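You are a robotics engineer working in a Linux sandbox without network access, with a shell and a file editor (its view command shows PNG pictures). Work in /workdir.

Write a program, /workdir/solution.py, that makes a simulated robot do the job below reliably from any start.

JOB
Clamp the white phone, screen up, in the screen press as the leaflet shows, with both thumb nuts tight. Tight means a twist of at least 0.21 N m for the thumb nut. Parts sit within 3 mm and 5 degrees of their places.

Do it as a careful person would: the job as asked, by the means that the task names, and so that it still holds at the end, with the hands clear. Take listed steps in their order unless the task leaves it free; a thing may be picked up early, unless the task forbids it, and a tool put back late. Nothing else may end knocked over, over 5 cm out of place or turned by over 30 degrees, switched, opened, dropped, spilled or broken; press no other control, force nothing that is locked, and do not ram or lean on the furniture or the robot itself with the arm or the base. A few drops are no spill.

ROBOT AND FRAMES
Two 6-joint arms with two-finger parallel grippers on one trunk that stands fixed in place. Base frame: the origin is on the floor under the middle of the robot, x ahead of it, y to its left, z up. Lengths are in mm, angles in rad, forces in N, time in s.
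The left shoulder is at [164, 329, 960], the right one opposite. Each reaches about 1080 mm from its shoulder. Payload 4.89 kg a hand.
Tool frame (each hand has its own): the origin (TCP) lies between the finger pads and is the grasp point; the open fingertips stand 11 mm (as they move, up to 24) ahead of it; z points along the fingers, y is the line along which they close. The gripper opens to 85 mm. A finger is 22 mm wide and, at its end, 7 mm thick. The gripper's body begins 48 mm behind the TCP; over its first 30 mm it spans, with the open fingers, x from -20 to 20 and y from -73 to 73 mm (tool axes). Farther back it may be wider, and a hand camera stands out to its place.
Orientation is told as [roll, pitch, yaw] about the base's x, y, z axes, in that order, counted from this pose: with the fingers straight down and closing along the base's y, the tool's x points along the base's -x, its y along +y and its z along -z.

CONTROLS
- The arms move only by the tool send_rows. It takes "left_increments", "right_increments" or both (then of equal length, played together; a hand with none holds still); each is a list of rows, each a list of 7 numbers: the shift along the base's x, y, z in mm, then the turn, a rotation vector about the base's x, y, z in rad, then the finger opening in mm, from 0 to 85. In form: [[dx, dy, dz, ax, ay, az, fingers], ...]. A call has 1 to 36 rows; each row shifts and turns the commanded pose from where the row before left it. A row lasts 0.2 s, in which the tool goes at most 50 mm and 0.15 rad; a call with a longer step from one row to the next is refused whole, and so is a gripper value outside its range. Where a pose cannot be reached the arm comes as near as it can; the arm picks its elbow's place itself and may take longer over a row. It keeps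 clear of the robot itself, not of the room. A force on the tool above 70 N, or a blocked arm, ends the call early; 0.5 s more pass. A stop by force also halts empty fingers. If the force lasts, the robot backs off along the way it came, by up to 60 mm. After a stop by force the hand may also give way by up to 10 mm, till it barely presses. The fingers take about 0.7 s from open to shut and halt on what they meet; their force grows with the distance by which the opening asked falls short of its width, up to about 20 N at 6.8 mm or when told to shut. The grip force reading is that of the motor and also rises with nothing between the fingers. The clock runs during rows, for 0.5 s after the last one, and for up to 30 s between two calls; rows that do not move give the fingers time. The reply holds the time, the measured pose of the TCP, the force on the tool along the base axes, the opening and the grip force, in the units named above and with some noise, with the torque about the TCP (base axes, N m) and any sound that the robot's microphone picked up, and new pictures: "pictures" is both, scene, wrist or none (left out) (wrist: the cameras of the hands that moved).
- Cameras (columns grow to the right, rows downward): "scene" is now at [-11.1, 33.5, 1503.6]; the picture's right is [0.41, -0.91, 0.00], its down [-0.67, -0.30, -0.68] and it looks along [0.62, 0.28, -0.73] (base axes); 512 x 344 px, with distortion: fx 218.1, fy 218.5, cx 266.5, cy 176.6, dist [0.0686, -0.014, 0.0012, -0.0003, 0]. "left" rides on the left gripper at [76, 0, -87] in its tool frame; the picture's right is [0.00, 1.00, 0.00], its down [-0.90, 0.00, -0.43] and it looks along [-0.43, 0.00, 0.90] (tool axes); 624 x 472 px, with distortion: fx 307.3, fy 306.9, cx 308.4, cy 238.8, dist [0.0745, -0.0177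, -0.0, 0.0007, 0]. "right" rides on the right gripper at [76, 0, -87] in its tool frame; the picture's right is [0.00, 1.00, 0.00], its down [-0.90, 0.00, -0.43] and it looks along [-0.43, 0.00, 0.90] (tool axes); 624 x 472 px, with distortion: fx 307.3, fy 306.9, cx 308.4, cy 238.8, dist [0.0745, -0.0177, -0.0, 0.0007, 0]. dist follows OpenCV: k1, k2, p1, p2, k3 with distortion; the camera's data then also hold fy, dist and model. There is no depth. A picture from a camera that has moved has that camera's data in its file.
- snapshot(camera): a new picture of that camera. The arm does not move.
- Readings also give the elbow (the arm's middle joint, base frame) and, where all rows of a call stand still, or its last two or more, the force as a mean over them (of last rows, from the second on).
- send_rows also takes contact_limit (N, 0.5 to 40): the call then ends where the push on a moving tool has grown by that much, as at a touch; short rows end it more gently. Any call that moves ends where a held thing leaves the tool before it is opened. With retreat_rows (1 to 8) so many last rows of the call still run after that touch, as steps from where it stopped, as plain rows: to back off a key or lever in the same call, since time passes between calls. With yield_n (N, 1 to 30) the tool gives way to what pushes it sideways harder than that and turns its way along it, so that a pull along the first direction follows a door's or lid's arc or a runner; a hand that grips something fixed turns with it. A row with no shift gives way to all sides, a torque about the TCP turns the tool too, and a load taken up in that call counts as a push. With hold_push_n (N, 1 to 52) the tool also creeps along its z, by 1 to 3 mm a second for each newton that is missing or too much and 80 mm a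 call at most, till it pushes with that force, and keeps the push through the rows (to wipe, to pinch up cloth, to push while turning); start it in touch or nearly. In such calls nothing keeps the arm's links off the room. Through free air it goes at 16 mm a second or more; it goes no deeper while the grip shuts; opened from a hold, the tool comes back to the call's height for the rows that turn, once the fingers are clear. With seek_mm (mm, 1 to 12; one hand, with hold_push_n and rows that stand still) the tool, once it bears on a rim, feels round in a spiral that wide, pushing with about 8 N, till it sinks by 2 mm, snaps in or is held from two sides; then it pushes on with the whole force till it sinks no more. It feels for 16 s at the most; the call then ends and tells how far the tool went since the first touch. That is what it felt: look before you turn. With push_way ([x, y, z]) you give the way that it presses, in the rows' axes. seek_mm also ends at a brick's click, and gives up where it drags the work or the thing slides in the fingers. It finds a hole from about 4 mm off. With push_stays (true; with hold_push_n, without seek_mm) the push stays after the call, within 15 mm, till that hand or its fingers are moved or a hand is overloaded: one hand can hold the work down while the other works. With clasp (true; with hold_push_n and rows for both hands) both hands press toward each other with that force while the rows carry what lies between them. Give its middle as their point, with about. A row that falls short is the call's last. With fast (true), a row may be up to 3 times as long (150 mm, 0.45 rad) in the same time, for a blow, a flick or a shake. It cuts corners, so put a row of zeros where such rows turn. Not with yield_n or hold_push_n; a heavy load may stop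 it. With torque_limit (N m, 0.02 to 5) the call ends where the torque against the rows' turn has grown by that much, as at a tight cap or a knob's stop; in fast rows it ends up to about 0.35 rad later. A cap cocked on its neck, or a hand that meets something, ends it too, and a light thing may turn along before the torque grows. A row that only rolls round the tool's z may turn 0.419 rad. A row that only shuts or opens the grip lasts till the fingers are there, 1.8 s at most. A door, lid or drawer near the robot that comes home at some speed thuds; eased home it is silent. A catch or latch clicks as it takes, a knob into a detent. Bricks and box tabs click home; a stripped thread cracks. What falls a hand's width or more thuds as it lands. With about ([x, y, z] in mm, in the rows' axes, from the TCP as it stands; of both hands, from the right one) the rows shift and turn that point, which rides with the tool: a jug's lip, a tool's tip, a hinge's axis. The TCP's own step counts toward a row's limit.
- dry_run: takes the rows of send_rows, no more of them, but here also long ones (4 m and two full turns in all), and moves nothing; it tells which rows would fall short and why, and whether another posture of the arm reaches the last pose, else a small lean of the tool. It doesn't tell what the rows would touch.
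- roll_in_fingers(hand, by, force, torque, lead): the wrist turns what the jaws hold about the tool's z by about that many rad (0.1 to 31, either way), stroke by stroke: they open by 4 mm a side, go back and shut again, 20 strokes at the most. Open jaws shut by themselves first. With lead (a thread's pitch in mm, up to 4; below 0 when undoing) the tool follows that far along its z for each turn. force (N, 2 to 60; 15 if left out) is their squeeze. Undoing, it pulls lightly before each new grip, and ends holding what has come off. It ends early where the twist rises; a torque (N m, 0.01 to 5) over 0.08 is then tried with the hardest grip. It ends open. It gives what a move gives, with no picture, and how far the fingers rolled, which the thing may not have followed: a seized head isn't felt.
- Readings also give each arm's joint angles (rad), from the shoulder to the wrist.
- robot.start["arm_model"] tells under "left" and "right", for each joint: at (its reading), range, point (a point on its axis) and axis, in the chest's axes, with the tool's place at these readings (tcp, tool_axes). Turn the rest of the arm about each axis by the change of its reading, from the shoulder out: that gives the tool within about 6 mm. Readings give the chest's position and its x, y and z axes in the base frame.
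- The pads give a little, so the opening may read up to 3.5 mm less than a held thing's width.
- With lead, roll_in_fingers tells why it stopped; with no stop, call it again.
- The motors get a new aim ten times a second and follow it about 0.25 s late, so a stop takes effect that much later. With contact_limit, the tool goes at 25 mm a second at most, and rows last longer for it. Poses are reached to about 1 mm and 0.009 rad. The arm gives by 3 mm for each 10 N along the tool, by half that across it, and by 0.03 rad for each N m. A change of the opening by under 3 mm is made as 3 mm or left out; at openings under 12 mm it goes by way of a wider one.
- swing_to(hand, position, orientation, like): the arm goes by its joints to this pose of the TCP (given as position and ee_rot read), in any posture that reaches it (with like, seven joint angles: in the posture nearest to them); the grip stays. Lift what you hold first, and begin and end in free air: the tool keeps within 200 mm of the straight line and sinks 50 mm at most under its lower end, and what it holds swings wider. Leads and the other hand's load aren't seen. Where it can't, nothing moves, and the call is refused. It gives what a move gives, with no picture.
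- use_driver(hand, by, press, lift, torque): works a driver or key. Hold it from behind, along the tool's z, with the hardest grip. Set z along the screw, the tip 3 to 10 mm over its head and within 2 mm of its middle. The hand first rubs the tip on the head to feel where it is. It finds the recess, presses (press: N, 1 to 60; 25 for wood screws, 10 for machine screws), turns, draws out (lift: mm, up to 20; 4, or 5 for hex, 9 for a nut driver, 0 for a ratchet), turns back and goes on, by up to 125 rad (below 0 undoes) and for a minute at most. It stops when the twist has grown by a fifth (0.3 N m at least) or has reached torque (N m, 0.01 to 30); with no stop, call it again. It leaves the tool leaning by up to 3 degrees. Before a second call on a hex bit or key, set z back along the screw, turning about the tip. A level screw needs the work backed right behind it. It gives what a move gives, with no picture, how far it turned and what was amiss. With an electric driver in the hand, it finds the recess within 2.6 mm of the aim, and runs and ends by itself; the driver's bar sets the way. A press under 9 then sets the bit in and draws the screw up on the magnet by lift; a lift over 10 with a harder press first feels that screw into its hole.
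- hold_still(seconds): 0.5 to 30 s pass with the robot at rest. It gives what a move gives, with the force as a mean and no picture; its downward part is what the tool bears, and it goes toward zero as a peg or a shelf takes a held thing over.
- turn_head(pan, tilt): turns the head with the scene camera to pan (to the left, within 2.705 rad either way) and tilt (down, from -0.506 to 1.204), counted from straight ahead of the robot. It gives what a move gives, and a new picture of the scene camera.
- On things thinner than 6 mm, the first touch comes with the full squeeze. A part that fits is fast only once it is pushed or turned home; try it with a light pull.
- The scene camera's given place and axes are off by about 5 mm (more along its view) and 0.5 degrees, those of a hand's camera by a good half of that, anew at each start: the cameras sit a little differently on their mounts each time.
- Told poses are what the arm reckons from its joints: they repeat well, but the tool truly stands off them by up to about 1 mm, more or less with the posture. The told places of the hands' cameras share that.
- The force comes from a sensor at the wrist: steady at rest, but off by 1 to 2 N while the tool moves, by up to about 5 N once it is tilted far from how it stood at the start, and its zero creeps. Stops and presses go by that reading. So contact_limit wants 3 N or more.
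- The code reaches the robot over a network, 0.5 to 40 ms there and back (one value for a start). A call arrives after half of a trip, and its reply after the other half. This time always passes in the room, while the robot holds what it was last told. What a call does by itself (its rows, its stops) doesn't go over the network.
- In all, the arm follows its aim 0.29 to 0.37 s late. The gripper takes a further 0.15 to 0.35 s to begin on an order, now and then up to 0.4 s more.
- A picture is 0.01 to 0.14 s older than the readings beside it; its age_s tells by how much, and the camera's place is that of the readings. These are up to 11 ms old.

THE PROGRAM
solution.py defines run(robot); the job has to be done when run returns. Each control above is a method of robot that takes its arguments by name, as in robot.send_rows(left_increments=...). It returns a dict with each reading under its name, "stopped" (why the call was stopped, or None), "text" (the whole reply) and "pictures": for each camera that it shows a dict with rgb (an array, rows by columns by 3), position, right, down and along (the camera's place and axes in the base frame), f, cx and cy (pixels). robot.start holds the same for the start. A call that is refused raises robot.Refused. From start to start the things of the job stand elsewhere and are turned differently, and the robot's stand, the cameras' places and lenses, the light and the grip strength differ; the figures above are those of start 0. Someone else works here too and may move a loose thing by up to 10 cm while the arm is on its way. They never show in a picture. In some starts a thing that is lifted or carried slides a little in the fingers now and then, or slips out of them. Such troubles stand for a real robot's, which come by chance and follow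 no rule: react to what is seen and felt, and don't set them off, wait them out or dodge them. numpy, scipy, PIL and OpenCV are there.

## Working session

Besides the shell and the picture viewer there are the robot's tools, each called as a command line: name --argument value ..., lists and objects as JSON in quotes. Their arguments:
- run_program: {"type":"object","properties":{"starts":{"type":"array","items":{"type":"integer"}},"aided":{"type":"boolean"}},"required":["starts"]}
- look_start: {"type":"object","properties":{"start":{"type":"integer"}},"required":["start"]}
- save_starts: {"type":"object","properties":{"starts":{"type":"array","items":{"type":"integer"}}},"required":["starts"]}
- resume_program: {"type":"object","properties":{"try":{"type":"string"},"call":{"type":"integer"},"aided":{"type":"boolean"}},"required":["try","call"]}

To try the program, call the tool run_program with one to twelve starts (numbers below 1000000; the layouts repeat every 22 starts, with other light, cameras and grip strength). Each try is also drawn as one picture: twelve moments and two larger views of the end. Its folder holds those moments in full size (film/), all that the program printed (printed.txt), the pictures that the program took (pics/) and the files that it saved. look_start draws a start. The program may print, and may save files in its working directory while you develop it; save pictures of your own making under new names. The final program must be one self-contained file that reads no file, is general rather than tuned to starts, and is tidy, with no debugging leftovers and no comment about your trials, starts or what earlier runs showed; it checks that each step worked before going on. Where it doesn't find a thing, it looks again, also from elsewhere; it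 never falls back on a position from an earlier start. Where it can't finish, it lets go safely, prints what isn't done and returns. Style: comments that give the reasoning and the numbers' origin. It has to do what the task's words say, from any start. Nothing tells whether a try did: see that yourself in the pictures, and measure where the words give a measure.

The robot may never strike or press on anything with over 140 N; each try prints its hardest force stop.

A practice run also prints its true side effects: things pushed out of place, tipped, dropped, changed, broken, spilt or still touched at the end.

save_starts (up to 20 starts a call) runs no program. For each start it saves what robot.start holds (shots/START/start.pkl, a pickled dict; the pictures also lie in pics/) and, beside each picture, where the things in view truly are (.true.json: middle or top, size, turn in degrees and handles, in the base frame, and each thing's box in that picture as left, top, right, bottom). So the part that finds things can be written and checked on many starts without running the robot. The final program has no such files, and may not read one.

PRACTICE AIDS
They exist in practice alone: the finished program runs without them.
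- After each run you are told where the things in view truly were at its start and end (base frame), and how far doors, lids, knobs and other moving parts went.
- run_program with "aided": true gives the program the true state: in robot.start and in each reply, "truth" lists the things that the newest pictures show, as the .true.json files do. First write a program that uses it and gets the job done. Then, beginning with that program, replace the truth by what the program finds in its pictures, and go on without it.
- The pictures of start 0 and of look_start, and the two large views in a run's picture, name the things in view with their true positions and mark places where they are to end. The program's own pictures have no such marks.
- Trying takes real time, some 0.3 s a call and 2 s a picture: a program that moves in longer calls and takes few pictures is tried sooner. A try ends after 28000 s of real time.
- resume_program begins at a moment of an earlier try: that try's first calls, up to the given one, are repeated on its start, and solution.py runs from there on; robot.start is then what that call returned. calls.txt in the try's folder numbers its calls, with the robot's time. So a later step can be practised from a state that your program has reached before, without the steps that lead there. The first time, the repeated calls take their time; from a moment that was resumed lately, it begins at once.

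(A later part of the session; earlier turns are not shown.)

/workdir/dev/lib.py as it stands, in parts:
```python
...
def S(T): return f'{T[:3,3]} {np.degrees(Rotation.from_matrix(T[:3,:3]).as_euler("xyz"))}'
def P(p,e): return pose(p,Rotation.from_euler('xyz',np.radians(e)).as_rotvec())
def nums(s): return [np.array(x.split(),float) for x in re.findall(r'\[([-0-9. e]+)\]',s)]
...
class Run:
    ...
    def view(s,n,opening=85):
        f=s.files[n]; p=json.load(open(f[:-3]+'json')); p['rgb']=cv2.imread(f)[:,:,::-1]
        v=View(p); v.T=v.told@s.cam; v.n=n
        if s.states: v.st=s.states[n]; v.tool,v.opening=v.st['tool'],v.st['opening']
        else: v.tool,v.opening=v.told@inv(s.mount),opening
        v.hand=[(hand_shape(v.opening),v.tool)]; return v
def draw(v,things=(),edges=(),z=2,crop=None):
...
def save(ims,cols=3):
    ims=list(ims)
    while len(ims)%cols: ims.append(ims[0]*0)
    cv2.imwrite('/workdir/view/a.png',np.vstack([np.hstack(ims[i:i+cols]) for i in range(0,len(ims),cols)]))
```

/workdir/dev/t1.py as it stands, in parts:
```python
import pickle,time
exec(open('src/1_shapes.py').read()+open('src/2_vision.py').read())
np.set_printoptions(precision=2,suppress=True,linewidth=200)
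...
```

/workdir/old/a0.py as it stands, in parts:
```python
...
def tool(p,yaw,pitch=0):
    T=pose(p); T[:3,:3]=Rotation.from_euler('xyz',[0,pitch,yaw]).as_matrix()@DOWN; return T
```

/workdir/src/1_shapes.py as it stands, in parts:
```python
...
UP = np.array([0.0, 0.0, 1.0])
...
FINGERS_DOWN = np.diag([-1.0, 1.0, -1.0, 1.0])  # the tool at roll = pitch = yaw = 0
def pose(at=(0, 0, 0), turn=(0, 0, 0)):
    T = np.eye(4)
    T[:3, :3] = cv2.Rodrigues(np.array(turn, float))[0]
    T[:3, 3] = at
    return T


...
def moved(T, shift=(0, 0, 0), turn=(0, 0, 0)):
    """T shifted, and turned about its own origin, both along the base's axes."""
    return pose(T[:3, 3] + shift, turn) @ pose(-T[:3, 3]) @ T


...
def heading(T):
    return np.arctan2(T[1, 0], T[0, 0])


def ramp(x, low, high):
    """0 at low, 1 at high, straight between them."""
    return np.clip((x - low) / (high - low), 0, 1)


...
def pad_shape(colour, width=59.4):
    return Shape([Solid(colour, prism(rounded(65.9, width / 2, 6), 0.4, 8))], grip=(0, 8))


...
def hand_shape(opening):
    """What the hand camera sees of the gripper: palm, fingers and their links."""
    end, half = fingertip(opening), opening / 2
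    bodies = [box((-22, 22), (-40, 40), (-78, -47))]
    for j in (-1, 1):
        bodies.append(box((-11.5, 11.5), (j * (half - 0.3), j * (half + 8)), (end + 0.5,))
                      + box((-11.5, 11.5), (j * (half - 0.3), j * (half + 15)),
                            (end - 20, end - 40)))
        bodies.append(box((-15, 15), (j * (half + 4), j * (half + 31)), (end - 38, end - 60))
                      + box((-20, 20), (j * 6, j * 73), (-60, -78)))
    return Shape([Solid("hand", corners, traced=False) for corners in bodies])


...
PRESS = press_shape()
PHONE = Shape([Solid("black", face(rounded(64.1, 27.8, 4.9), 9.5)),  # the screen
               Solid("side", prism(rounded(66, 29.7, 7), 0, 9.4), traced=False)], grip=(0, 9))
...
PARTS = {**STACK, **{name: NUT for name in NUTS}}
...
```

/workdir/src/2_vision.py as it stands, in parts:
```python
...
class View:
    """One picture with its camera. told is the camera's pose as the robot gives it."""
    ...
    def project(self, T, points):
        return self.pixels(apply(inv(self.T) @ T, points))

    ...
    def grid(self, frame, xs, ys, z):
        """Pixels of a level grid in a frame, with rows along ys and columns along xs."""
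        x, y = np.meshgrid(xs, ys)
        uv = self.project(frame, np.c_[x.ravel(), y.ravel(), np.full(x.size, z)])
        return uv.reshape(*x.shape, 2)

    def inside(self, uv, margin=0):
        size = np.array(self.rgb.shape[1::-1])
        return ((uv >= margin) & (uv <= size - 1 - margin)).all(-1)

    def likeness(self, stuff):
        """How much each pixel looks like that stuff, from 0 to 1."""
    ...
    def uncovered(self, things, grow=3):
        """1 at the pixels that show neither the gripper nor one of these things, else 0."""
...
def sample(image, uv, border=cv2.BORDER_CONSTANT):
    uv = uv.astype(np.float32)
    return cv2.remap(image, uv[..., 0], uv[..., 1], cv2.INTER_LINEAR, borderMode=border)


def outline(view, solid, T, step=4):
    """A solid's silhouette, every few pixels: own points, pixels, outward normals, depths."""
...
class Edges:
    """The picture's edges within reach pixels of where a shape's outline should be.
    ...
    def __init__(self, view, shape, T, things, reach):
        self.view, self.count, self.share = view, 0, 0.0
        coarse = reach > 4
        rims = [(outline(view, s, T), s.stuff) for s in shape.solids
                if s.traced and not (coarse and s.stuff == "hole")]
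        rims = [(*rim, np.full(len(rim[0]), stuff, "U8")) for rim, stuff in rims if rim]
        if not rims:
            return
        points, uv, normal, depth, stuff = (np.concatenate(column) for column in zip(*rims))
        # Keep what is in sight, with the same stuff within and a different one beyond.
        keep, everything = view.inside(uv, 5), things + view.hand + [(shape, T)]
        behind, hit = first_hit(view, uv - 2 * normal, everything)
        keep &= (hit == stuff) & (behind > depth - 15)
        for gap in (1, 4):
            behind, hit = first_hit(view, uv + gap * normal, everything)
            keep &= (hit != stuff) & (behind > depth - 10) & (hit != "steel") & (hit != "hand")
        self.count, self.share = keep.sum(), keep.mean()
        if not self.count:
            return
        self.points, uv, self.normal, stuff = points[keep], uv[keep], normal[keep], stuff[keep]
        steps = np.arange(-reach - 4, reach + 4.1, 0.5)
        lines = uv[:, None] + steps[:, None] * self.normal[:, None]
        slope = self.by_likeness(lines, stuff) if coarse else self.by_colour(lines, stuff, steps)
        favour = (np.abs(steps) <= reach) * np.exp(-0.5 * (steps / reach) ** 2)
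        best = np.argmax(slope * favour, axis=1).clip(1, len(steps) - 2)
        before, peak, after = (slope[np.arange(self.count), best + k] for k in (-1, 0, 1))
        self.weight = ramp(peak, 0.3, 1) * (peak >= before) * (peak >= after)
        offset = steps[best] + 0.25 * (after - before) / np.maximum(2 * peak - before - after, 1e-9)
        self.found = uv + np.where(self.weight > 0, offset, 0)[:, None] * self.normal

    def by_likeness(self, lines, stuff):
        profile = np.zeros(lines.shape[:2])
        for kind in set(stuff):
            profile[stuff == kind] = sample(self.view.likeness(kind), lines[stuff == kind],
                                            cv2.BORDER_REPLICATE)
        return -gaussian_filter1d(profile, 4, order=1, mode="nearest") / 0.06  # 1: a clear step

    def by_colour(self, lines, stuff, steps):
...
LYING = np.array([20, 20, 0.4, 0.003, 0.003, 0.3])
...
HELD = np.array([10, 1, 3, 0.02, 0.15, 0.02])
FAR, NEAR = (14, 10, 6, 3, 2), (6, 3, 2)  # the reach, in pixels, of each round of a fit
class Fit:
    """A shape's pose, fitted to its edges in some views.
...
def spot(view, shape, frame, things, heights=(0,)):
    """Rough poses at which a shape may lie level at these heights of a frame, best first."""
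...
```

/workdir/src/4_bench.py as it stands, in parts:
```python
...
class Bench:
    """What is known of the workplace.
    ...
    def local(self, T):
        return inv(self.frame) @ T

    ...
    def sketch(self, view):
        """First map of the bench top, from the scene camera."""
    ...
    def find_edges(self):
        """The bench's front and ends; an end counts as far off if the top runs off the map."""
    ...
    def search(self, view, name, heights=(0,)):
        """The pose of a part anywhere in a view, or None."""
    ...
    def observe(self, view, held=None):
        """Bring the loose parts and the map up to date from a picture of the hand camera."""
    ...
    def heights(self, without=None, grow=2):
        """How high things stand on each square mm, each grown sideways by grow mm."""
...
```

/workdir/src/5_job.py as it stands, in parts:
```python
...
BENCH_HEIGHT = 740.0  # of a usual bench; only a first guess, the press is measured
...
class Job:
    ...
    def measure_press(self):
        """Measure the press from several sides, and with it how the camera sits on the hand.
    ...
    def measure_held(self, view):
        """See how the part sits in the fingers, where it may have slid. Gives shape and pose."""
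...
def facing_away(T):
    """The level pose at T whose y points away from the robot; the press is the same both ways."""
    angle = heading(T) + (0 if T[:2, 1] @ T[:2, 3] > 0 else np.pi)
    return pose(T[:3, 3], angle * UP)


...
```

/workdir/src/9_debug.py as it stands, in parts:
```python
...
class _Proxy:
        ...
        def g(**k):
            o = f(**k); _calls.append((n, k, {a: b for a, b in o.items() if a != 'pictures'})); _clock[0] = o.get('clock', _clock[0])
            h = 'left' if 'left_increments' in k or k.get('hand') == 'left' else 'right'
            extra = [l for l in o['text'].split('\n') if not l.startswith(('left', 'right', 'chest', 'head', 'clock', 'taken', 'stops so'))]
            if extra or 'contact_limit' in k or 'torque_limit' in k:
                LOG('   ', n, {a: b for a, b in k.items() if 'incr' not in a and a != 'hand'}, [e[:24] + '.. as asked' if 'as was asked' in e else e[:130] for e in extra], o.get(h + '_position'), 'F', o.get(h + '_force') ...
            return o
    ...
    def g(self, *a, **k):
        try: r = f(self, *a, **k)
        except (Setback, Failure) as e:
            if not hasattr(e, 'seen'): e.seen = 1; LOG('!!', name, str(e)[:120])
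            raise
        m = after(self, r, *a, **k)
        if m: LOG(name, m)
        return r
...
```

View /workdir/view/a.png

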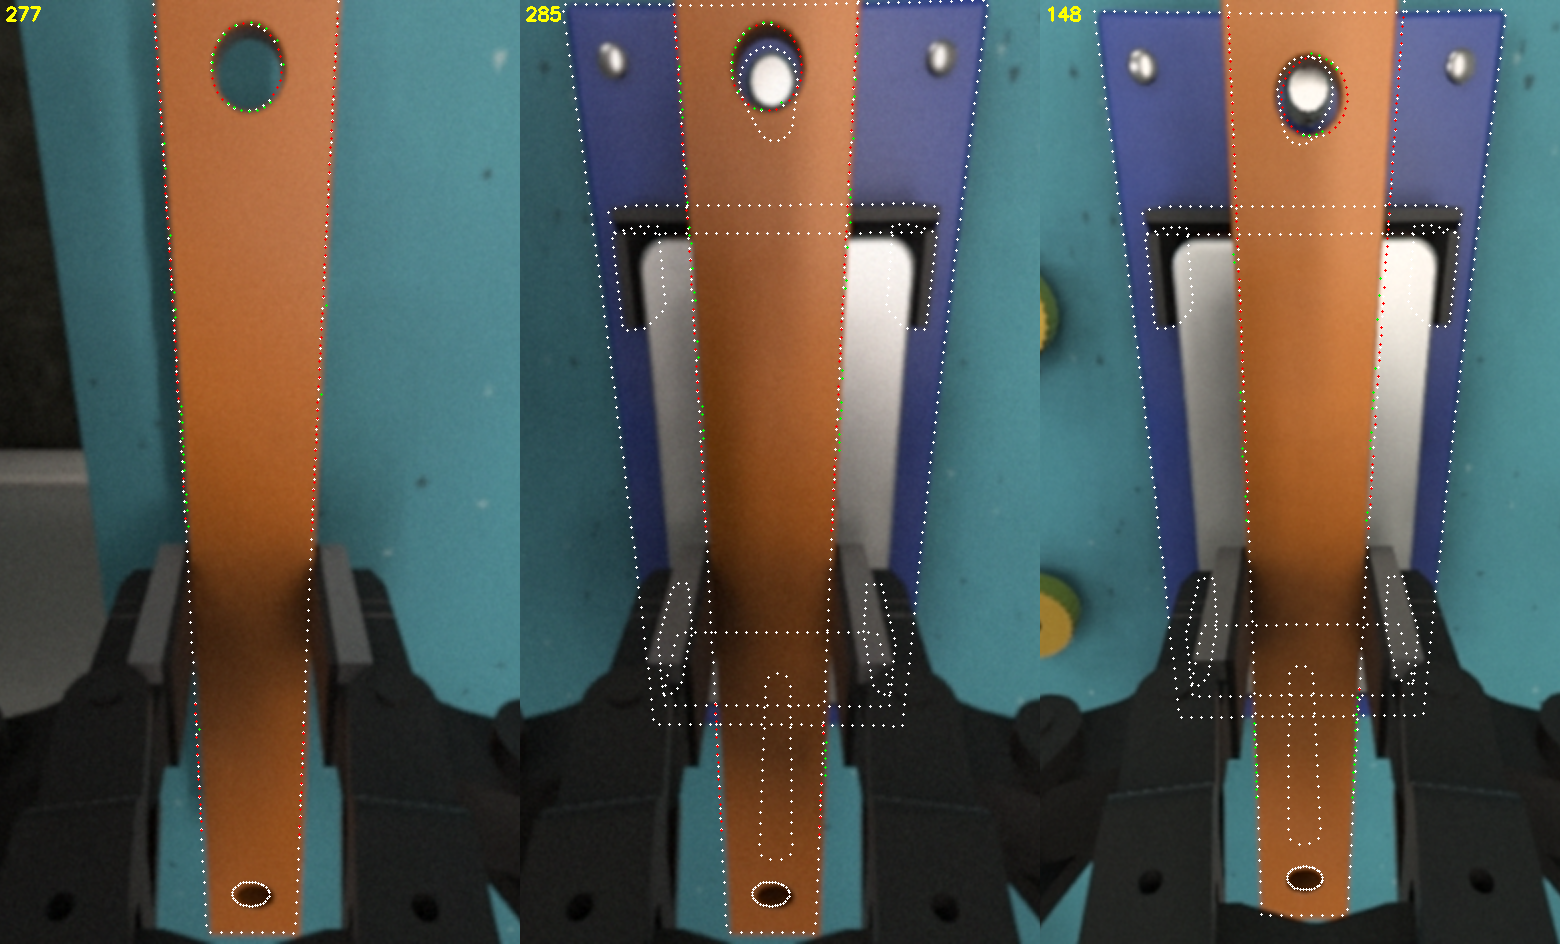

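```bash
cd /workdir && python3 - <<'E'
s=open('src/2_vision.py').read()
s=s.replace('''        rims = [(outline(view, s, T), s.stuff) for s in shape.solids
                if s.traced and not (coarse and s.stuff == "hole")]
''','''        rims = [(outline(view, s, T, 2 if s.stuff == "hole" else 4), s.stuff)
                for s in shape.solids if s.traced]
''')
s=s.replace('''        slope = self.by_likeness(lines, stuff) if coarse else self.by_colour(lines, stuff, steps)
        favour = (np.abs(steps) <= reach) * np.exp(-0.5 * (steps / reach) ** 2)
        best = np.argmax(slope * favour, axis=1).clip(1, len(steps) - 2)
        before, peak, after = (slope[np.arange(self.count), best + k] for k in (-1, 0, 1))
        self.weight = ramp(peak, 0.3, 1) * (peak >= before) * (peak >= after)
''','''        slope = (self.by_likeness(lines, stuff, shape.stuff) if reach > 4
                 else self.by_colour(lines, stuff, steps))
        favour = (np.abs(steps) <= reach) * np.exp(-0.5 * (steps / reach) ** 2)
        peaks = slope * (slope == maximum_filter1d(slope, 3)) * favour
        best = np.argmax(peaks, axis=1).clip(1, len(steps) - 2)
        before, peak, after = (slope[np.arange(self.count), best + k] for k in (-1, 0, 1))
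        self.weight = ramp(peak, 0.3, 1) * (peaks.max(1) > 0)
''')
s=s.replace("        coarse = reach > 4\n","")
s=s.replace('''    def by_likeness(self, lines, stuff):
        profile = np.zeros(lines.shape[:2])
        for kind in set(stuff):
            profile[stuff == kind] = sample(self.view.likeness(kind), lines[stuff == kind],
                                            cv2.BORDER_REPLICATE)
''','''    def by_likeness(self, lines, stuff, around_holes):
        profile = np.zeros(lines.shape[:2])
        for kind in set(stuff):
            like = -self.view.likeness(around_holes) if kind == "hole" else self.view.likeness(kind)
            profile[stuff == kind] = sample(like, lines[stuff == kind], cv2.BORDER_REPLICATE)
''')
open('src/2_vision.py','w').write(s)
E
cat > dev/t5.py <<'E'
exec(open('/workdir/dev/lib.py').read())
RUNS=sys.argv[1:] or ['011_start10']+['016_start%d'%n for n in (0,1,4,7,11,14)]
out={}
for d in RUNS:
    r=Run(d); j=Job(None); j.bench=Bench(moved(r.frame,(8,-5,0),(0,0,.03))); j.bench.left,j.bench.right,j.bench.front=-2000,368,-270; it=iter(r.snaps); vs=[]
    def look(*a,**k):
        v=r.view(next(it)); v.T=v.told@j.camera_error; vs.append(v); return v
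    j.look_at=look; j.measure_press(); b=j.bench
    print(d,S(b.frame),'cam',S(j.camera_error),'leaf',b.local(b.leaflet)[:2,3])
    fs=[Fit([v],PRESS,b.frame,[],LYING*(1,1,30,.1,.1,1),(3,2)) for v in vs]
    print('    ',' '.join(f'{b.local(f.T)[:3,3].round(1)} {np.degrees(heading(b.local(f.T))):.2f} m{f.match:.2f} |' for f in fs))
    out[d]=(b.frame,j.camera_error)
if not sys.argv[1:]: pickle.dump(out,open('dev/cal.pkl','wb'))
E
python3 dev/t5.py
```

```text
011_start10 [ 867.78 -215.09  740.16] [ -0.    -0.01 -89.88] cam [ 0.46 -1.09  8.53] [-0.38  0.27  0.18] leaf [98. 72.]
     [ 0.1  0.1 -0. ] 0.01 m0.85 | [-0.1  0.3 -0.2] 0.07 m0.88 | [0.  0.  0.1] -0.02 m0.96 | [ 0.1 -0.  -0.1] 0.00 m0.99 | [0.1 0.1 0.1] -0.02 m1.00 | [-0.1 -0.2  0. ] 0.00 m0.99 |
016_start0 [729.97 497.5  739.8 ] [ -0.    -0.   -44.64] cam [ 1.61 -0.89  1.45] [-0.13 -0.23 -0.14] leaf [-78. 192.]
     [-0.2  0.2 -0.3] 0.04 m0.88 | [-0.2 -0.3 -0.4] -0.00 m0.64 | [ 0.1 -0.   0.2] -0.03 m0.90 | [0.1 0.  0.1] 0.01 m0.92 | [ 0.  -0.1  0.4] -0.02 m0.98 | [0.  0.  0.2] 0.01 m0.94 |
016_start1 [ 868.34 -215.1   740.17] [ -0.    -0.   -90.38] cam [-0.61  1.14 -0.07] [-0.04 -0.18  0.37] leaf [-84. 178.]
     [ 0.   0.3 -0.4] 0.03 m0.89 | [ 0.2  0.  -0.2] -0.10 m0.87 | [0.1 0.  0.4] -0.01 m0.97 | [-0.1 -0.1 -0. ] 0.02 m0.97 | [-0.2  0.1  0.1] -0.01 m0.99 | [ 0.  -0.1  0.1] 0.02 m0.97 |
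016_start4 [ 867.25 -214.22  739.99] [ -0.     0.   -90.18] cam [ 3.14 -3.97 -0.85] [-0.1   0.01 -0.02] leaf [ 48. 164.]
     [ 0.   0.  -0.3] 0.04 m0.87 | [ 0.2  0.1 -0.3] -0.03 m0.88 | [0.1 0.2 0.5] -0.01 m0.89 | [-0.1 -0.2  0.1] -0.00 m0.97 | [-0.1 -0.   0.2] 0.02 m0.99 | [ 0.1  0.1 -0. ] -0.01 m0.97 |
016_start7 [ 866.56 -214.94  739.48] [ -0.01  -0.01 -89.48] cam [-2.26 -2.34 -4.23] [-0.34  0.19  0.01] leaf [ 32. 170.]
     [-0.1 -0.  -0.2] 0.10 m0.86 | [ 0.1  0.  -0.8] 0.12 m0.75 | [-0.3 -0.1  0.2] -0.04 m0.95 | [0.2 0.1 0.4] 0.02 m0.93 | [ 0.  -0.2  0.2] -0.01 m0.99 | [-0.1  0.2  0.5] 0.06 m0.96 |
016_start11 [ 916.92 -265.33  739.15] [ -0.01   0.   -90.02] cam [2.06 1.33 1.49] [-0.38 -0.15 -0.17] leaf [102. 128.]
     [-0.   0.2 -0.1] 0.01 m0.94 | [ 0.  -0.  -0.3] 0.09 m0.90 | [-0.  -0.1  0.4] -0.03 m0.95 | [0.1 0.1 0.3] -0.02 m0.99 | [-0.1 -0.1  0.2] 0.02 m0.99 | [0.1 0.1 0.1] 0.03 m0.95 |
016_start14 [ 867.42 -215.6   740.59] [ -0.    -0.   -90.06] cam [-1.18 -2.83 -0.32] [-0.31  0.09  0.17] leaf [ 52. 186.]
     [ 0.1 -0.   0.1] -0.03 m0.91 | [ 0.   0.  -0.2] 0.05 m0.85 | [-0.  -0.   0.3] -0.03 m0.96 | [ 0.  0. -0.] -0.01 m0.97 | [-0.1  0.1  0. ] -0.03 m0.99 | [-0.  -0.1  0.2] 0.03 m0.97 |
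```

```bash
cd /workdir && sed -i 's/bodies = \[box((-22, 22), (-40, 40), (-78, -47))\]/bodies = [box((-20, 20), (-40, 40), (-78, -52))]/' src/1_shapes.py && cat > dev/t6.py <<'E'
exec(open('/workdir/dev/lib.py').read())
cal=pickle.load(open('dev/cal.pkl','rb'))
class A: pass
OP={'green pad':57.1,'red pad':57.1,'phone':59.2,'pressure plate':59.2,'bridge bar':24}
_fit = Fit.__init__; _last = [None]
def _fi(s, *a, **k): _fit(s, *a, **k); _last[0] = s
Fit.__init__ = _fi
ims=[]
for d in sys.argv[2:]:
    r=Run(d); r.frame,r.cam=cal.get(d,(r.frame,r.cam)); j=Job(None); j.arm=A(); name=None; cnt=0
    for l in r.log:
        m=re.search(r'#(\d+) +pick (.*) exact.*',l)
        if m: name=m[2]; g=nums(l); j.held=name; j.in_hand=j.as_picked=inv(P(g[0],g[1])@FINGERS_DOWN)
        m2=re.search(r'#(\d+) +(!! )?measure_held',l)
        if 'set_in' in l or 'recover' in l or 'put_aside' in l: name=None
        if (m or m2) and name and sys.argv[1] in name and cnt<9:
            n=int((m or m2)[1]); v=r.view(n,OP.get(name,28)); j.arm.T,j.arm.opening=v.tool,v.opening; cnt+=1
            try: sh,T=j.measure_held(v); print(d,n,'P' if m else ' ',S(inv(j.as_picked)@j.in_hand),f'{_last[0].match:.2f} {_last[0].share:.2f}')
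            except Setback as e:
                print(d,n,e); sh=pad_shape(PARTS[name].stuff,57.4) if 'pad' in name else PARTS[name]; T=v.tool@j.in_hand
            if m2 and m2[2] or cnt==3 and 'bar' in name: ims.append(draw(v,[],[Edges(v,sh,T,[],2)],z=1.6,crop=(150,0,470,472)))
if ims: save(ims[:3])
E
python3 dev/t6.py bar 016_start0 016_start7; python3 dev/t6.py red 016_start11 016_start0
```

```text
016_start0 277 P [0.4  0.66 0.84] [-0.29  0.2   0.06] 1.00 0.67
016_start0 279   [0.28 0.68 0.5 ] [-0.24 -0.09  0.11] 0.96 0.67
016_start0 285   [0.26 0.69 0.48] [-0.12 -0.12  0.12] 0.95 0.67
016_start0 288   [0.33 0.7  0.48] [-0.05  0.05  0.13] 0.99 0.68
016_start0 290   [0.33 0.72 0.5 ] [0.01 0.04 0.15] 0.99 0.68
016_start0 293   [0.33 0.73 0.53] [0.1  0.04 0.16] 1.00 0.68
016_start0 295   [0.32 0.74 0.53] [0.16 0.06 0.17] 0.99 0.68
016_start0 302   [0.31 0.75 0.55] [0.22 0.04 0.17] 0.99 0.68
016_start0 304   [0.3  0.76 0.58] [0.23 0.04 0.18] 0.99 0.68
016_start7 140 P [-0.74 -0.43  0.44] [ 0.02 -0.1   0.09] 1.00 0.63
016_start7 142   [-0.8  -0.44  0.11] [-0.05 -0.07  0.12] 0.99 0.65
016_start7 148   [-0.78 -0.45  0.09] [-0.13 -0.08  0.14] 0.99 0.64
016_start7 152   [-0.79 -0.45 -0.09] [-0.19 -0.08  0.17] 1.00 0.62
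016_start7 154   [-0.79 -0.47  0.1 ] [-0.26 -0.26  0.17] 0.99 0.64
016_start7 157   [-0.78 -0.48  0.11] [-0.33 -0.29  0.19] 1.00 0.64
016_start7 159   [-0.77 -0.49  0.13] [-0.41 -0.29  0.19] 1.00 0.64
016_start7 163   [-0.75 -0.5   0.14] [-0.48 -0.34  0.2 ] 1.00 0.64
016_start7 165   [-0.75 -0.51  0.14] [-0.56 -0.33  0.2 ] 1.00 0.64
016_start11 102 P [-0.11  0.13 -0.65] [ 0.18 -0.62 -0.01] 0.98 0.83
016_start11 104   [-0.14  0.11 -0.5 ] [ 0.17 -0.49 -0.06] 0.78 0.83
016_start11 121 P [ 0.01  0.07 -0.47] [-0.17 -0.59 -0.12] 0.99 0.83
016_start11 123   [-0.02  0.16 -0.4 ] [-0.11 -0.53 -0.01] 0.76 0.83
016_start11 125   [-0.08  0.11 -0.43] [-0.13 -0.59 -0.1 ] 0.84 0.83
016_start11 127   [ 0.1   0.18 -0.44] [-0.1  -0.51  0.03] 0.77 0.83
016_start0 85 P [ 0.57  0.67 -0.07] [-0.08 -0.06  0.01] 1.00 0.83
016_start0 87   [0.3  0.74 0.08] [-0.11 -0.06  0.05] 0.83 0.83
016_start0 90   [0.36 0.67 0.24] [-0.01  0.09 -0.02] 0.85 0.83
016_start0 109 P [ 0.38  0.72 -0.15] [ 0.05 -0.06 -0.03] 0.99 0.83
016_start0 111   [0.08 0.66 0.18] [ 0.    0.05 -0.04] 0.95 0.84
016_start0 114   [0.1  0.68 0.25] [-0.06  0.09 -0.05] 0.87 0.84
016_start0 134 P [0.52 0.71 0.02] [ 0.03 -0.07  0.05] 1.00 0.84
016_start0 136   [0.23 0.67 0.28] [ 0.04 -0.03  0.02] 0.93 0.83
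016_start0 140   [0.21 0.72 0.39] [0.   0.04 0.12] 0.77 0.83
```

View /workdir/view/a.png

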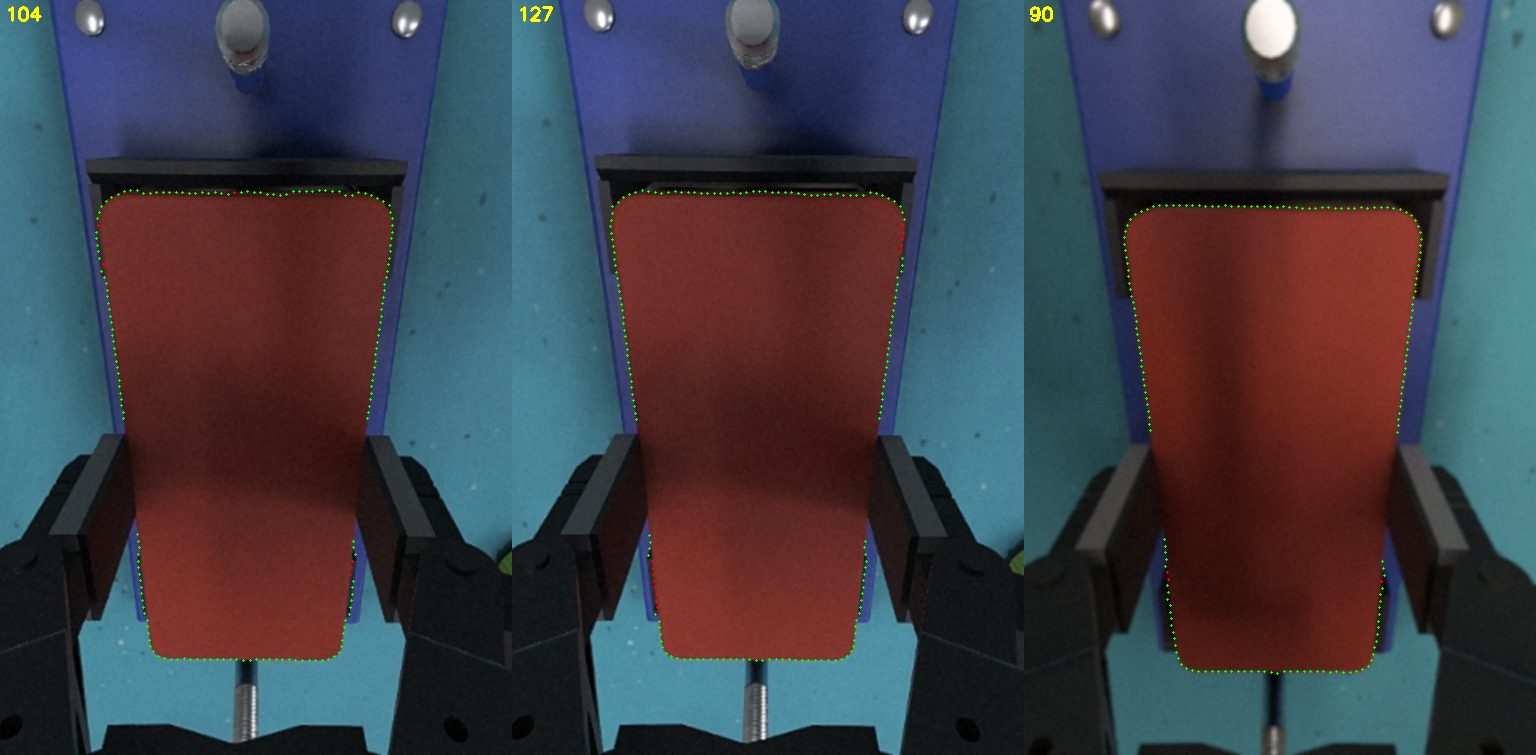

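```bash
cd /workdir && cat > dev/t7.py <<'E'
exec(open('/workdir/dev/lib.py').read())
cal=pickle.load(open('dev/cal.pkl','rb')); ims=[]; B={}
for d in sys.argv[1:]:
    r=Run(d); r.frame,r.cam=cal.get(d,(r.frame,r.cam)); b=Bench(r.frame); b.leaflet=r.leaflet
    p=json.load(open(r.d+'/pics/000_scene.json')); p['rgb']=cv2.imread(r.d+'/pics/000_scene.png')[:,:,::-1]; sc=View(p)
    b.frame=facing_away(spot(sc, PRESS, pose(BENCH_HEIGHT * UP), [])[0]); b.sketch(sc); b.frame=r.frame
    for n in r.snaps[:8]: b.observe(r.view(n))
    b.find_edges(); print(d,b.right,b.front,'; '.join(f'{n[:9]} {T[:3,3].round()}' for n, T in b.loose.items()))
    g=b.heights(grow=0); im=cv2.applyColorMap(np.clip(g*4,0,255).astype(np.uint8),cv2.COLORMAP_VIRIDIS)[::2,::2]; im[(b.cover==0)&(g[::2,::2]<1)]=(90,90,90)
    ims.append(im[::-1][60:,70:590]); B[d]=b
save(ims)
E
python3 dev/t7.py 016_start{0,1,4,7,11,14}
```

```text
016_start0 368.0 -270.0 green pad [685. 662. 739.]; red pad [879. 298. 740.]; first thu [580. 572. 740.]; second th [593. 449. 740.]; pressure  [810. 208. 740.]; bridge ba [625. 282. 740.]
016_start1 370.0 -270.0 green pad [850.   1. 740.]; red pad [ 820. -465.  740.]; pressure  [ 763. -303.  740.]; first thu [ 953. -104.  740.]; second th [ 739. -171.  740.]; phone [714. -61. 740.]; bridge ba [ 642. -210.  740.]
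016_start4 370.0 -270.0 green pad [876. -30. 740.]; red pad [ 870. -452.  740.]; first thu [ 980. -132.  740.]; second th [ 966. -184.  740.]; phone [ 724. -155.  740.]; pressure  [ 732. -421.  740.]; bridge ba [644. -86. 740.]
016_start7 368.0 -270.0 green pad [904. -66. 739.]; phone [744. -28. 740.]; red pad [ 958. -480.  739.]; first thu [ 782. -171.  740.]; second th [ 773. -277.  740.]; pressure  [ 718. -426.  739.]; bridge ba [ 690. -223.  740.]
016_start11 370.0 -270.0 green pad [1039.  -41.  739.]; red pad [ 901. -477.  739.]; first thu [ 807. -318.  739.]; second th [ 799. -180.  739.]; pressure  [ 760. -509.  739.]; bridge ba [ 704. -223.  739.]; phone [778. -66. 739.]
016_start14 368.0 -270.0 green pad [773. -77. 740.]; phone [ 957. -231.  741.]; red pad [ 915. -425.  740.]; first thu [ 825. -515.  741.]; pressure  [ 707. -445.  740.]; bridge ba [ 650. -245.  741.]; second th [695.  16. 741.]
```

View /workdir/view/a.png

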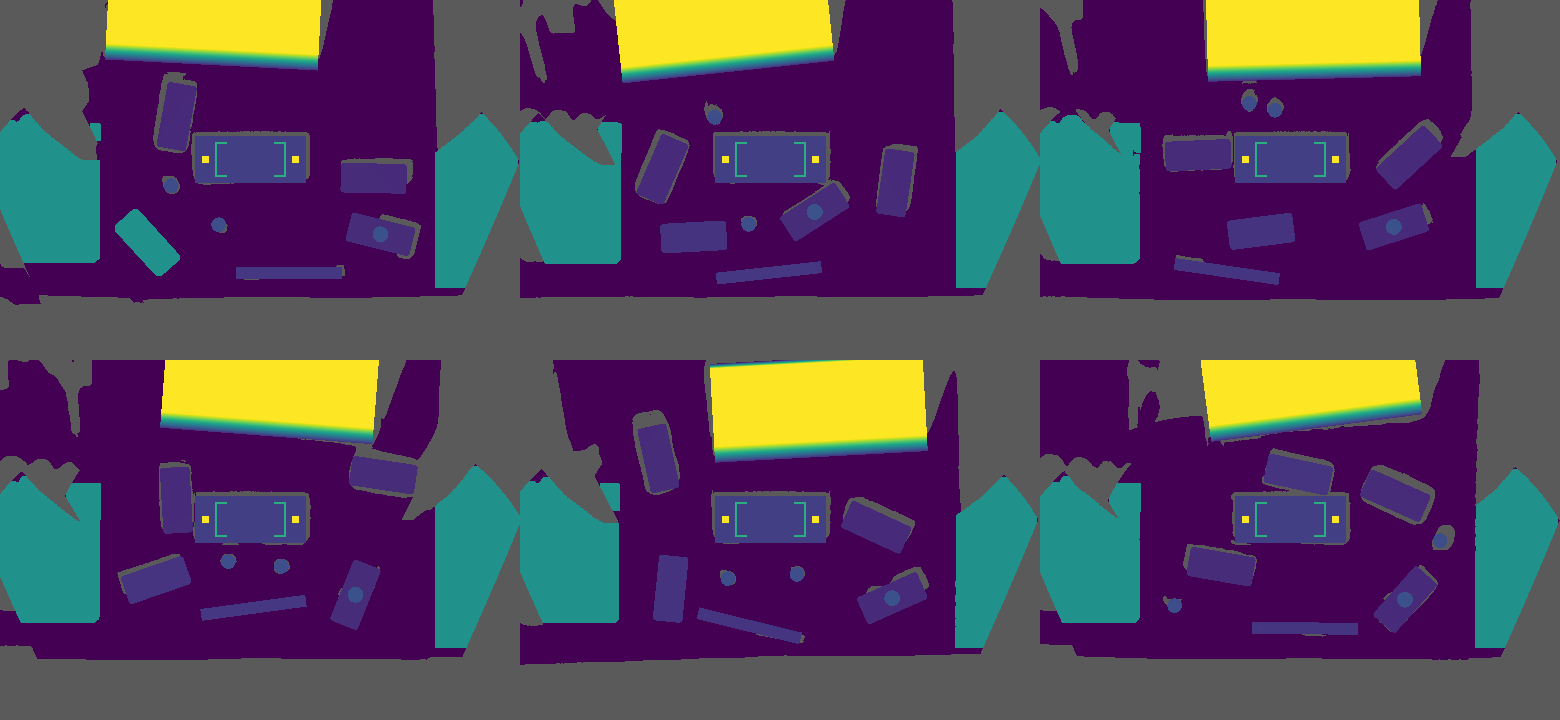

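```bash
cd /workdir && cat > dev/t8.py <<'E'
exec(open('/workdir/dev/lib.py').read())
cal=pickle.load(open('dev/cal.pkl','rb')); ims=[]
for d,T in (('016_start0',P((466,522,740),(0,0,-93))),('016_start7',P((744,-22,739.5),(0,0,108)))):
    r=Run(d); r.frame,r.cam=cal[d]
    for n in r.snaps[:10]:
        v=r.view(n); c=v.project(T,[(0,0,9)])[0]
        if v.inside(c,10) and len(ims)<12:
            f=Fit([v],PHONE,T,[(PRESS,r.frame)],LYING,FAR); print(d,n,S(f.T),round(f.share,2),round(f.match,2),[x[:2,3].round() for x in spot(v,PHONE,r.frame,[(PRESS,r.frame)])])
            c=np.clip(c,(100,100),(524,372)); cr=(*(c-100).astype(int),*((c-100).astype(int)+200))
            ims.append(draw(v,[],[Edges(v,PHONE,f.T,[],2)],z=1.3,crop=cr)[:258,:258]); v.rgb=np.dstack([v.likeness('black')*255]*3); ims.append(draw(v,z=1.3,crop=cr)[:258,:258])
save(ims,6)
E
python3 dev/t8.py; grep -A60 "mount ('phone',) done True" runs/016_start11/log.txt | grep -v -E "contact_limit|measure_held slid" | cut -c1-170
```

```text
016_start0 7 [481.79 513.19 739.98] [  0.    -0.   -92.61] 0.67 0.67 [array([314., 504.])]
016_start0 9 [464.49 521.74 739.96] [  0.04   0.01 -92.04] 0.47 0.98 []
016_start0 17 [465.44 520.58 740.03] [  0.     0.01 -91.69] 1.0 0.56 [array([466., 520.])]
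016_start7 3 [741.35 -22.53 739.5 ] [ -0.     0.   108.43] 0.6 0.75 [array([743., -28.])]
016_start7 7 [740.63 -20.77 739.52] [ -0.     0.   106.25] 0.53 0.63 [array([575.,  56.])]
016_start7 9 [741.23 -21.59 739.5 ] [ -0.    0.  107.9] 0.12 1.0 []
 181.0 #90  mount ('phone',) done True
 185.1 #92  locate red pad [ 901.53 -476.37  738.88] [ 0.1 -0.1 65.2] local [211.04 -15.59  -0.28] [  0.1  -0.1 155.2]
 199.6 #102 pick red pad exact=True grasp [-0.48  0.   21.48] [-0.  -0.   0.1] open 57.0 slack 81 side 11
 204.2 #104 !! measure_held the red pad is not seen clearly in the fingers
 210.3 #107     send_rows {} ['stopped in row 9 (right hand): the held thing left the tool; the commanded pose is now the measured one'] [851.4, -346.3, 826.3] F [0.7, 0.
 210.3 #107 !! travel stopped in row 9 (right hand): the held thing left the tool; the commanded pose is now the measured one
 213.0 #109 recover () done 
 221.0 #112 locate red pad [ 819.53 -353.85  749.67] [ 8.3 -5.8 65.9] local [ 88.43 -97.48  10.5 ] [  8.3  -5.8 155.8]
 236.5 #121 pick red pad exact=True grasp [-0.34  0.09 21.69] [-0.2  0.1  0.1] open 57.0 slack 136 side 83
 243.7 #127 !! measure_held the red pad is not seen clearly in the fingers
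 246.8 #129 !! put_aside there is no room to lay the red pad down
 250.5 #131 !! put_aside there is no room to lay the red pad down
 266.5 #135 withdraw () done 
 266.5 #135 real 305 cpu 18
```

View /workdir/view/a.png

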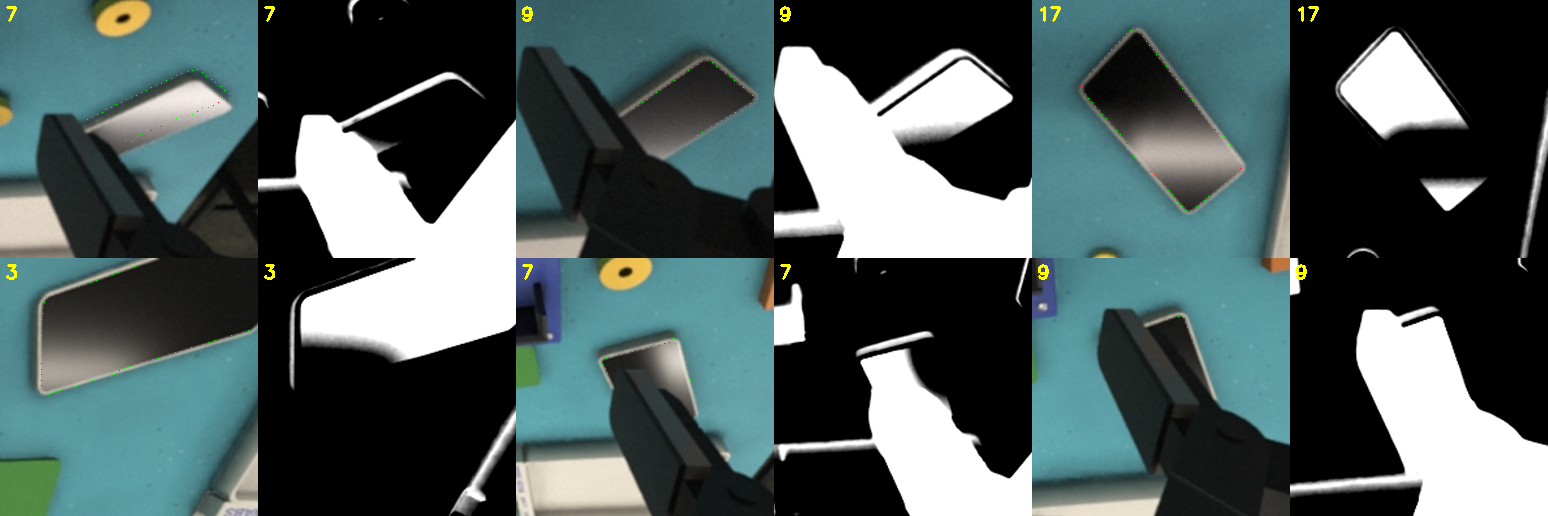

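```bash
cd /workdir && cat > dev/t9.py <<'E'
exec(open('/workdir/dev/lib.py').read())
cal=pickle.load(open('dev/cal.pkl','rb'))
for d in cal:
    r=Run(d); r.frame,r.cam=cal[d]
    for name in ('phone','pressure plate'):
        ls=[l for l in r.log if f'locate {name} [' in l]; pk=int(re.search(r'#(\d+)',[l for l in r.log if f'pick {name} ex' in l][0])[1])
        l=ls[0]; g=nums(l); T=P(g[0],g[1]); n0=int(re.search(r'#(\d+)',l)[1]); out=[]
        for n in [n for n in r.snaps if n<pk][:40]:
            v=r.view(n); uv=v.grid(T,np.linspace(-58,58,20),np.linspace(-23,23,9),9); free=sample(v.uncovered([(PRESS,r.frame)]),uv)>.99
            if free.mean()>.6:
                val=sample(v.rgb,uv).max(2)[free]; tab=np.median(v.rgb.max(2)[v.likeness('table')>.5]); out.append(f'{np.percentile(val,20):.0f}/{tab:.0f}')
        print(d[4:],name[:5],' '.join(out[:14]))
# rim profile of the held phone
for d in list(cal)[:5]:
    r=Run(d); r.frame,r.cam=cal[d]; l=[l for l in r.log if 'pick phone ex' in l][0]; g=nums(l); v=r.view(int(re.search(r'#(\d+)',l)[1]),59.2)
    f=Fit([v],PHONE,v.tool@inv(P(g[0],g[1])@FINGERS_DOWN),[],HELD,FAR); s=np.arange(-4,2.1,.25)
    def edge(p): dd=np.gradient(gaussian_filter1d(p,1)); return f'in {s[dd.argmax()]:.2f} out {s[dd.argmin()]:.2f} ({p[0]:.0f} {p.max():.0f} {p[-1]:.0f})'
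    R=np.ascontiguousarray(v.rgb[:,:,0]); print(d,round(f.match,2),[edge(sample(R,v.grid(f.T,np.linspace(-55,-25,20)*np.sign(-(inv(f.T)@v.T)[0,3]),j*(30+s),9.4)).mean(1)) for j in (-1,1)],[edge(sample(R,v.grid(f.T,j*np.sign((inv(f.T)@v.T)[0,3])*(66+s),np.linspace(-20,20,20),9.4)).mean(0)) for j in (1,-1)])
E
python3 dev/t9.py
```

```text
start10 phone 28/161 35/145 9/158 13/137
start10 press 107/132 101/122 254/143 122/145 147/131 87/134
start0 phone 14/132 13/130 10/122 5/140
start0 press 125/125 115/116 81/107 80/115
start1 phone 121/159 83/164 17/179 76/159 112/159 29/173
start1 press 186/176 139/152 153/163 254/152 154/164 154/146 125/137
start4 phone 18/153 25/151 19/135 10/131 10/130 34/139 20/156 20/142 9/137 13/135
start4 press 118/153 152/139 111/135 116/151
start7 phone 24/144 39/151 36/143 15/146 12/142
start7 press 165/143 148/131 173/144 107/121
start11 phone 25/146 10/163 7/136Traceback (most recent call last):
  File "/workdir/dev/t9.py", line 6, in <module>
    ls=[l for l in r.log if f'locate {name} [' in l]; pk=int(re.search(r'#(\d+)',[l for l in r.log if f'pick {name} ex' in l][0])[1])
                                                                                 ~~~~~~~~~~~~~~~~~~~~~~~~~~~~~~~~~~~~~~~~~~~~^^^
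IndexError: list index out of range
```

```bash
cd /workdir && sed -i 's/^for d in cal:/for d in list(cal)[-1:]:/' dev/t9.py && python3 dev/t9.py
```

```text
start14 phone 28/169 35/160 29/173 28/170 24/167 26/158 30/167 28/158 25/163 18/161 6/153
start14 press 173/179 141/157 134/158 111/152 104/143
011_start10 0.98 ['in -2.25 out -1.00 (8 124 61)', 'in -2.25 out -0.75 (26 199 70)'] ['in -2.00 out 0.50 (71 184 56)', 'in -1.75 out 0.25 (17 222 222)']
016_start0 0.96 ['in -2.25 out -0.50 (25 136 50)', 'in -2.25 out -0.75 (5 117 47)'] ['in -2.00 out -0.50 (57 139 36)', 'in -1.75 out 0.50 (23 129 59)']
016_start1 1.0 ['in -2.25 out -0.50 (12 162 81)', 'in -2.25 out -0.75 (62 212 78)'] ['in -2.00 out 0.50 (69 202 65)', 'in -1.75 out 0.25 (32 161 111)']
016_start4 0.98 ['in -2.25 out -0.75 (5 120 57)', 'in -2.25 out -0.75 (39 168 63)'] ['in -2.00 out 0.75 (57 153 43)', 'in -1.75 out -0.25 (19 159 83)']
016_start7 0.95 ['in -2.25 out -0.75 (8 148 69)', 'in -2.25 out -0.75 (95 199 82)'] ['in -2.00 out -0.25 (49 189 54)', 'in -1.75 out 0.00 (85 180 79)']
```

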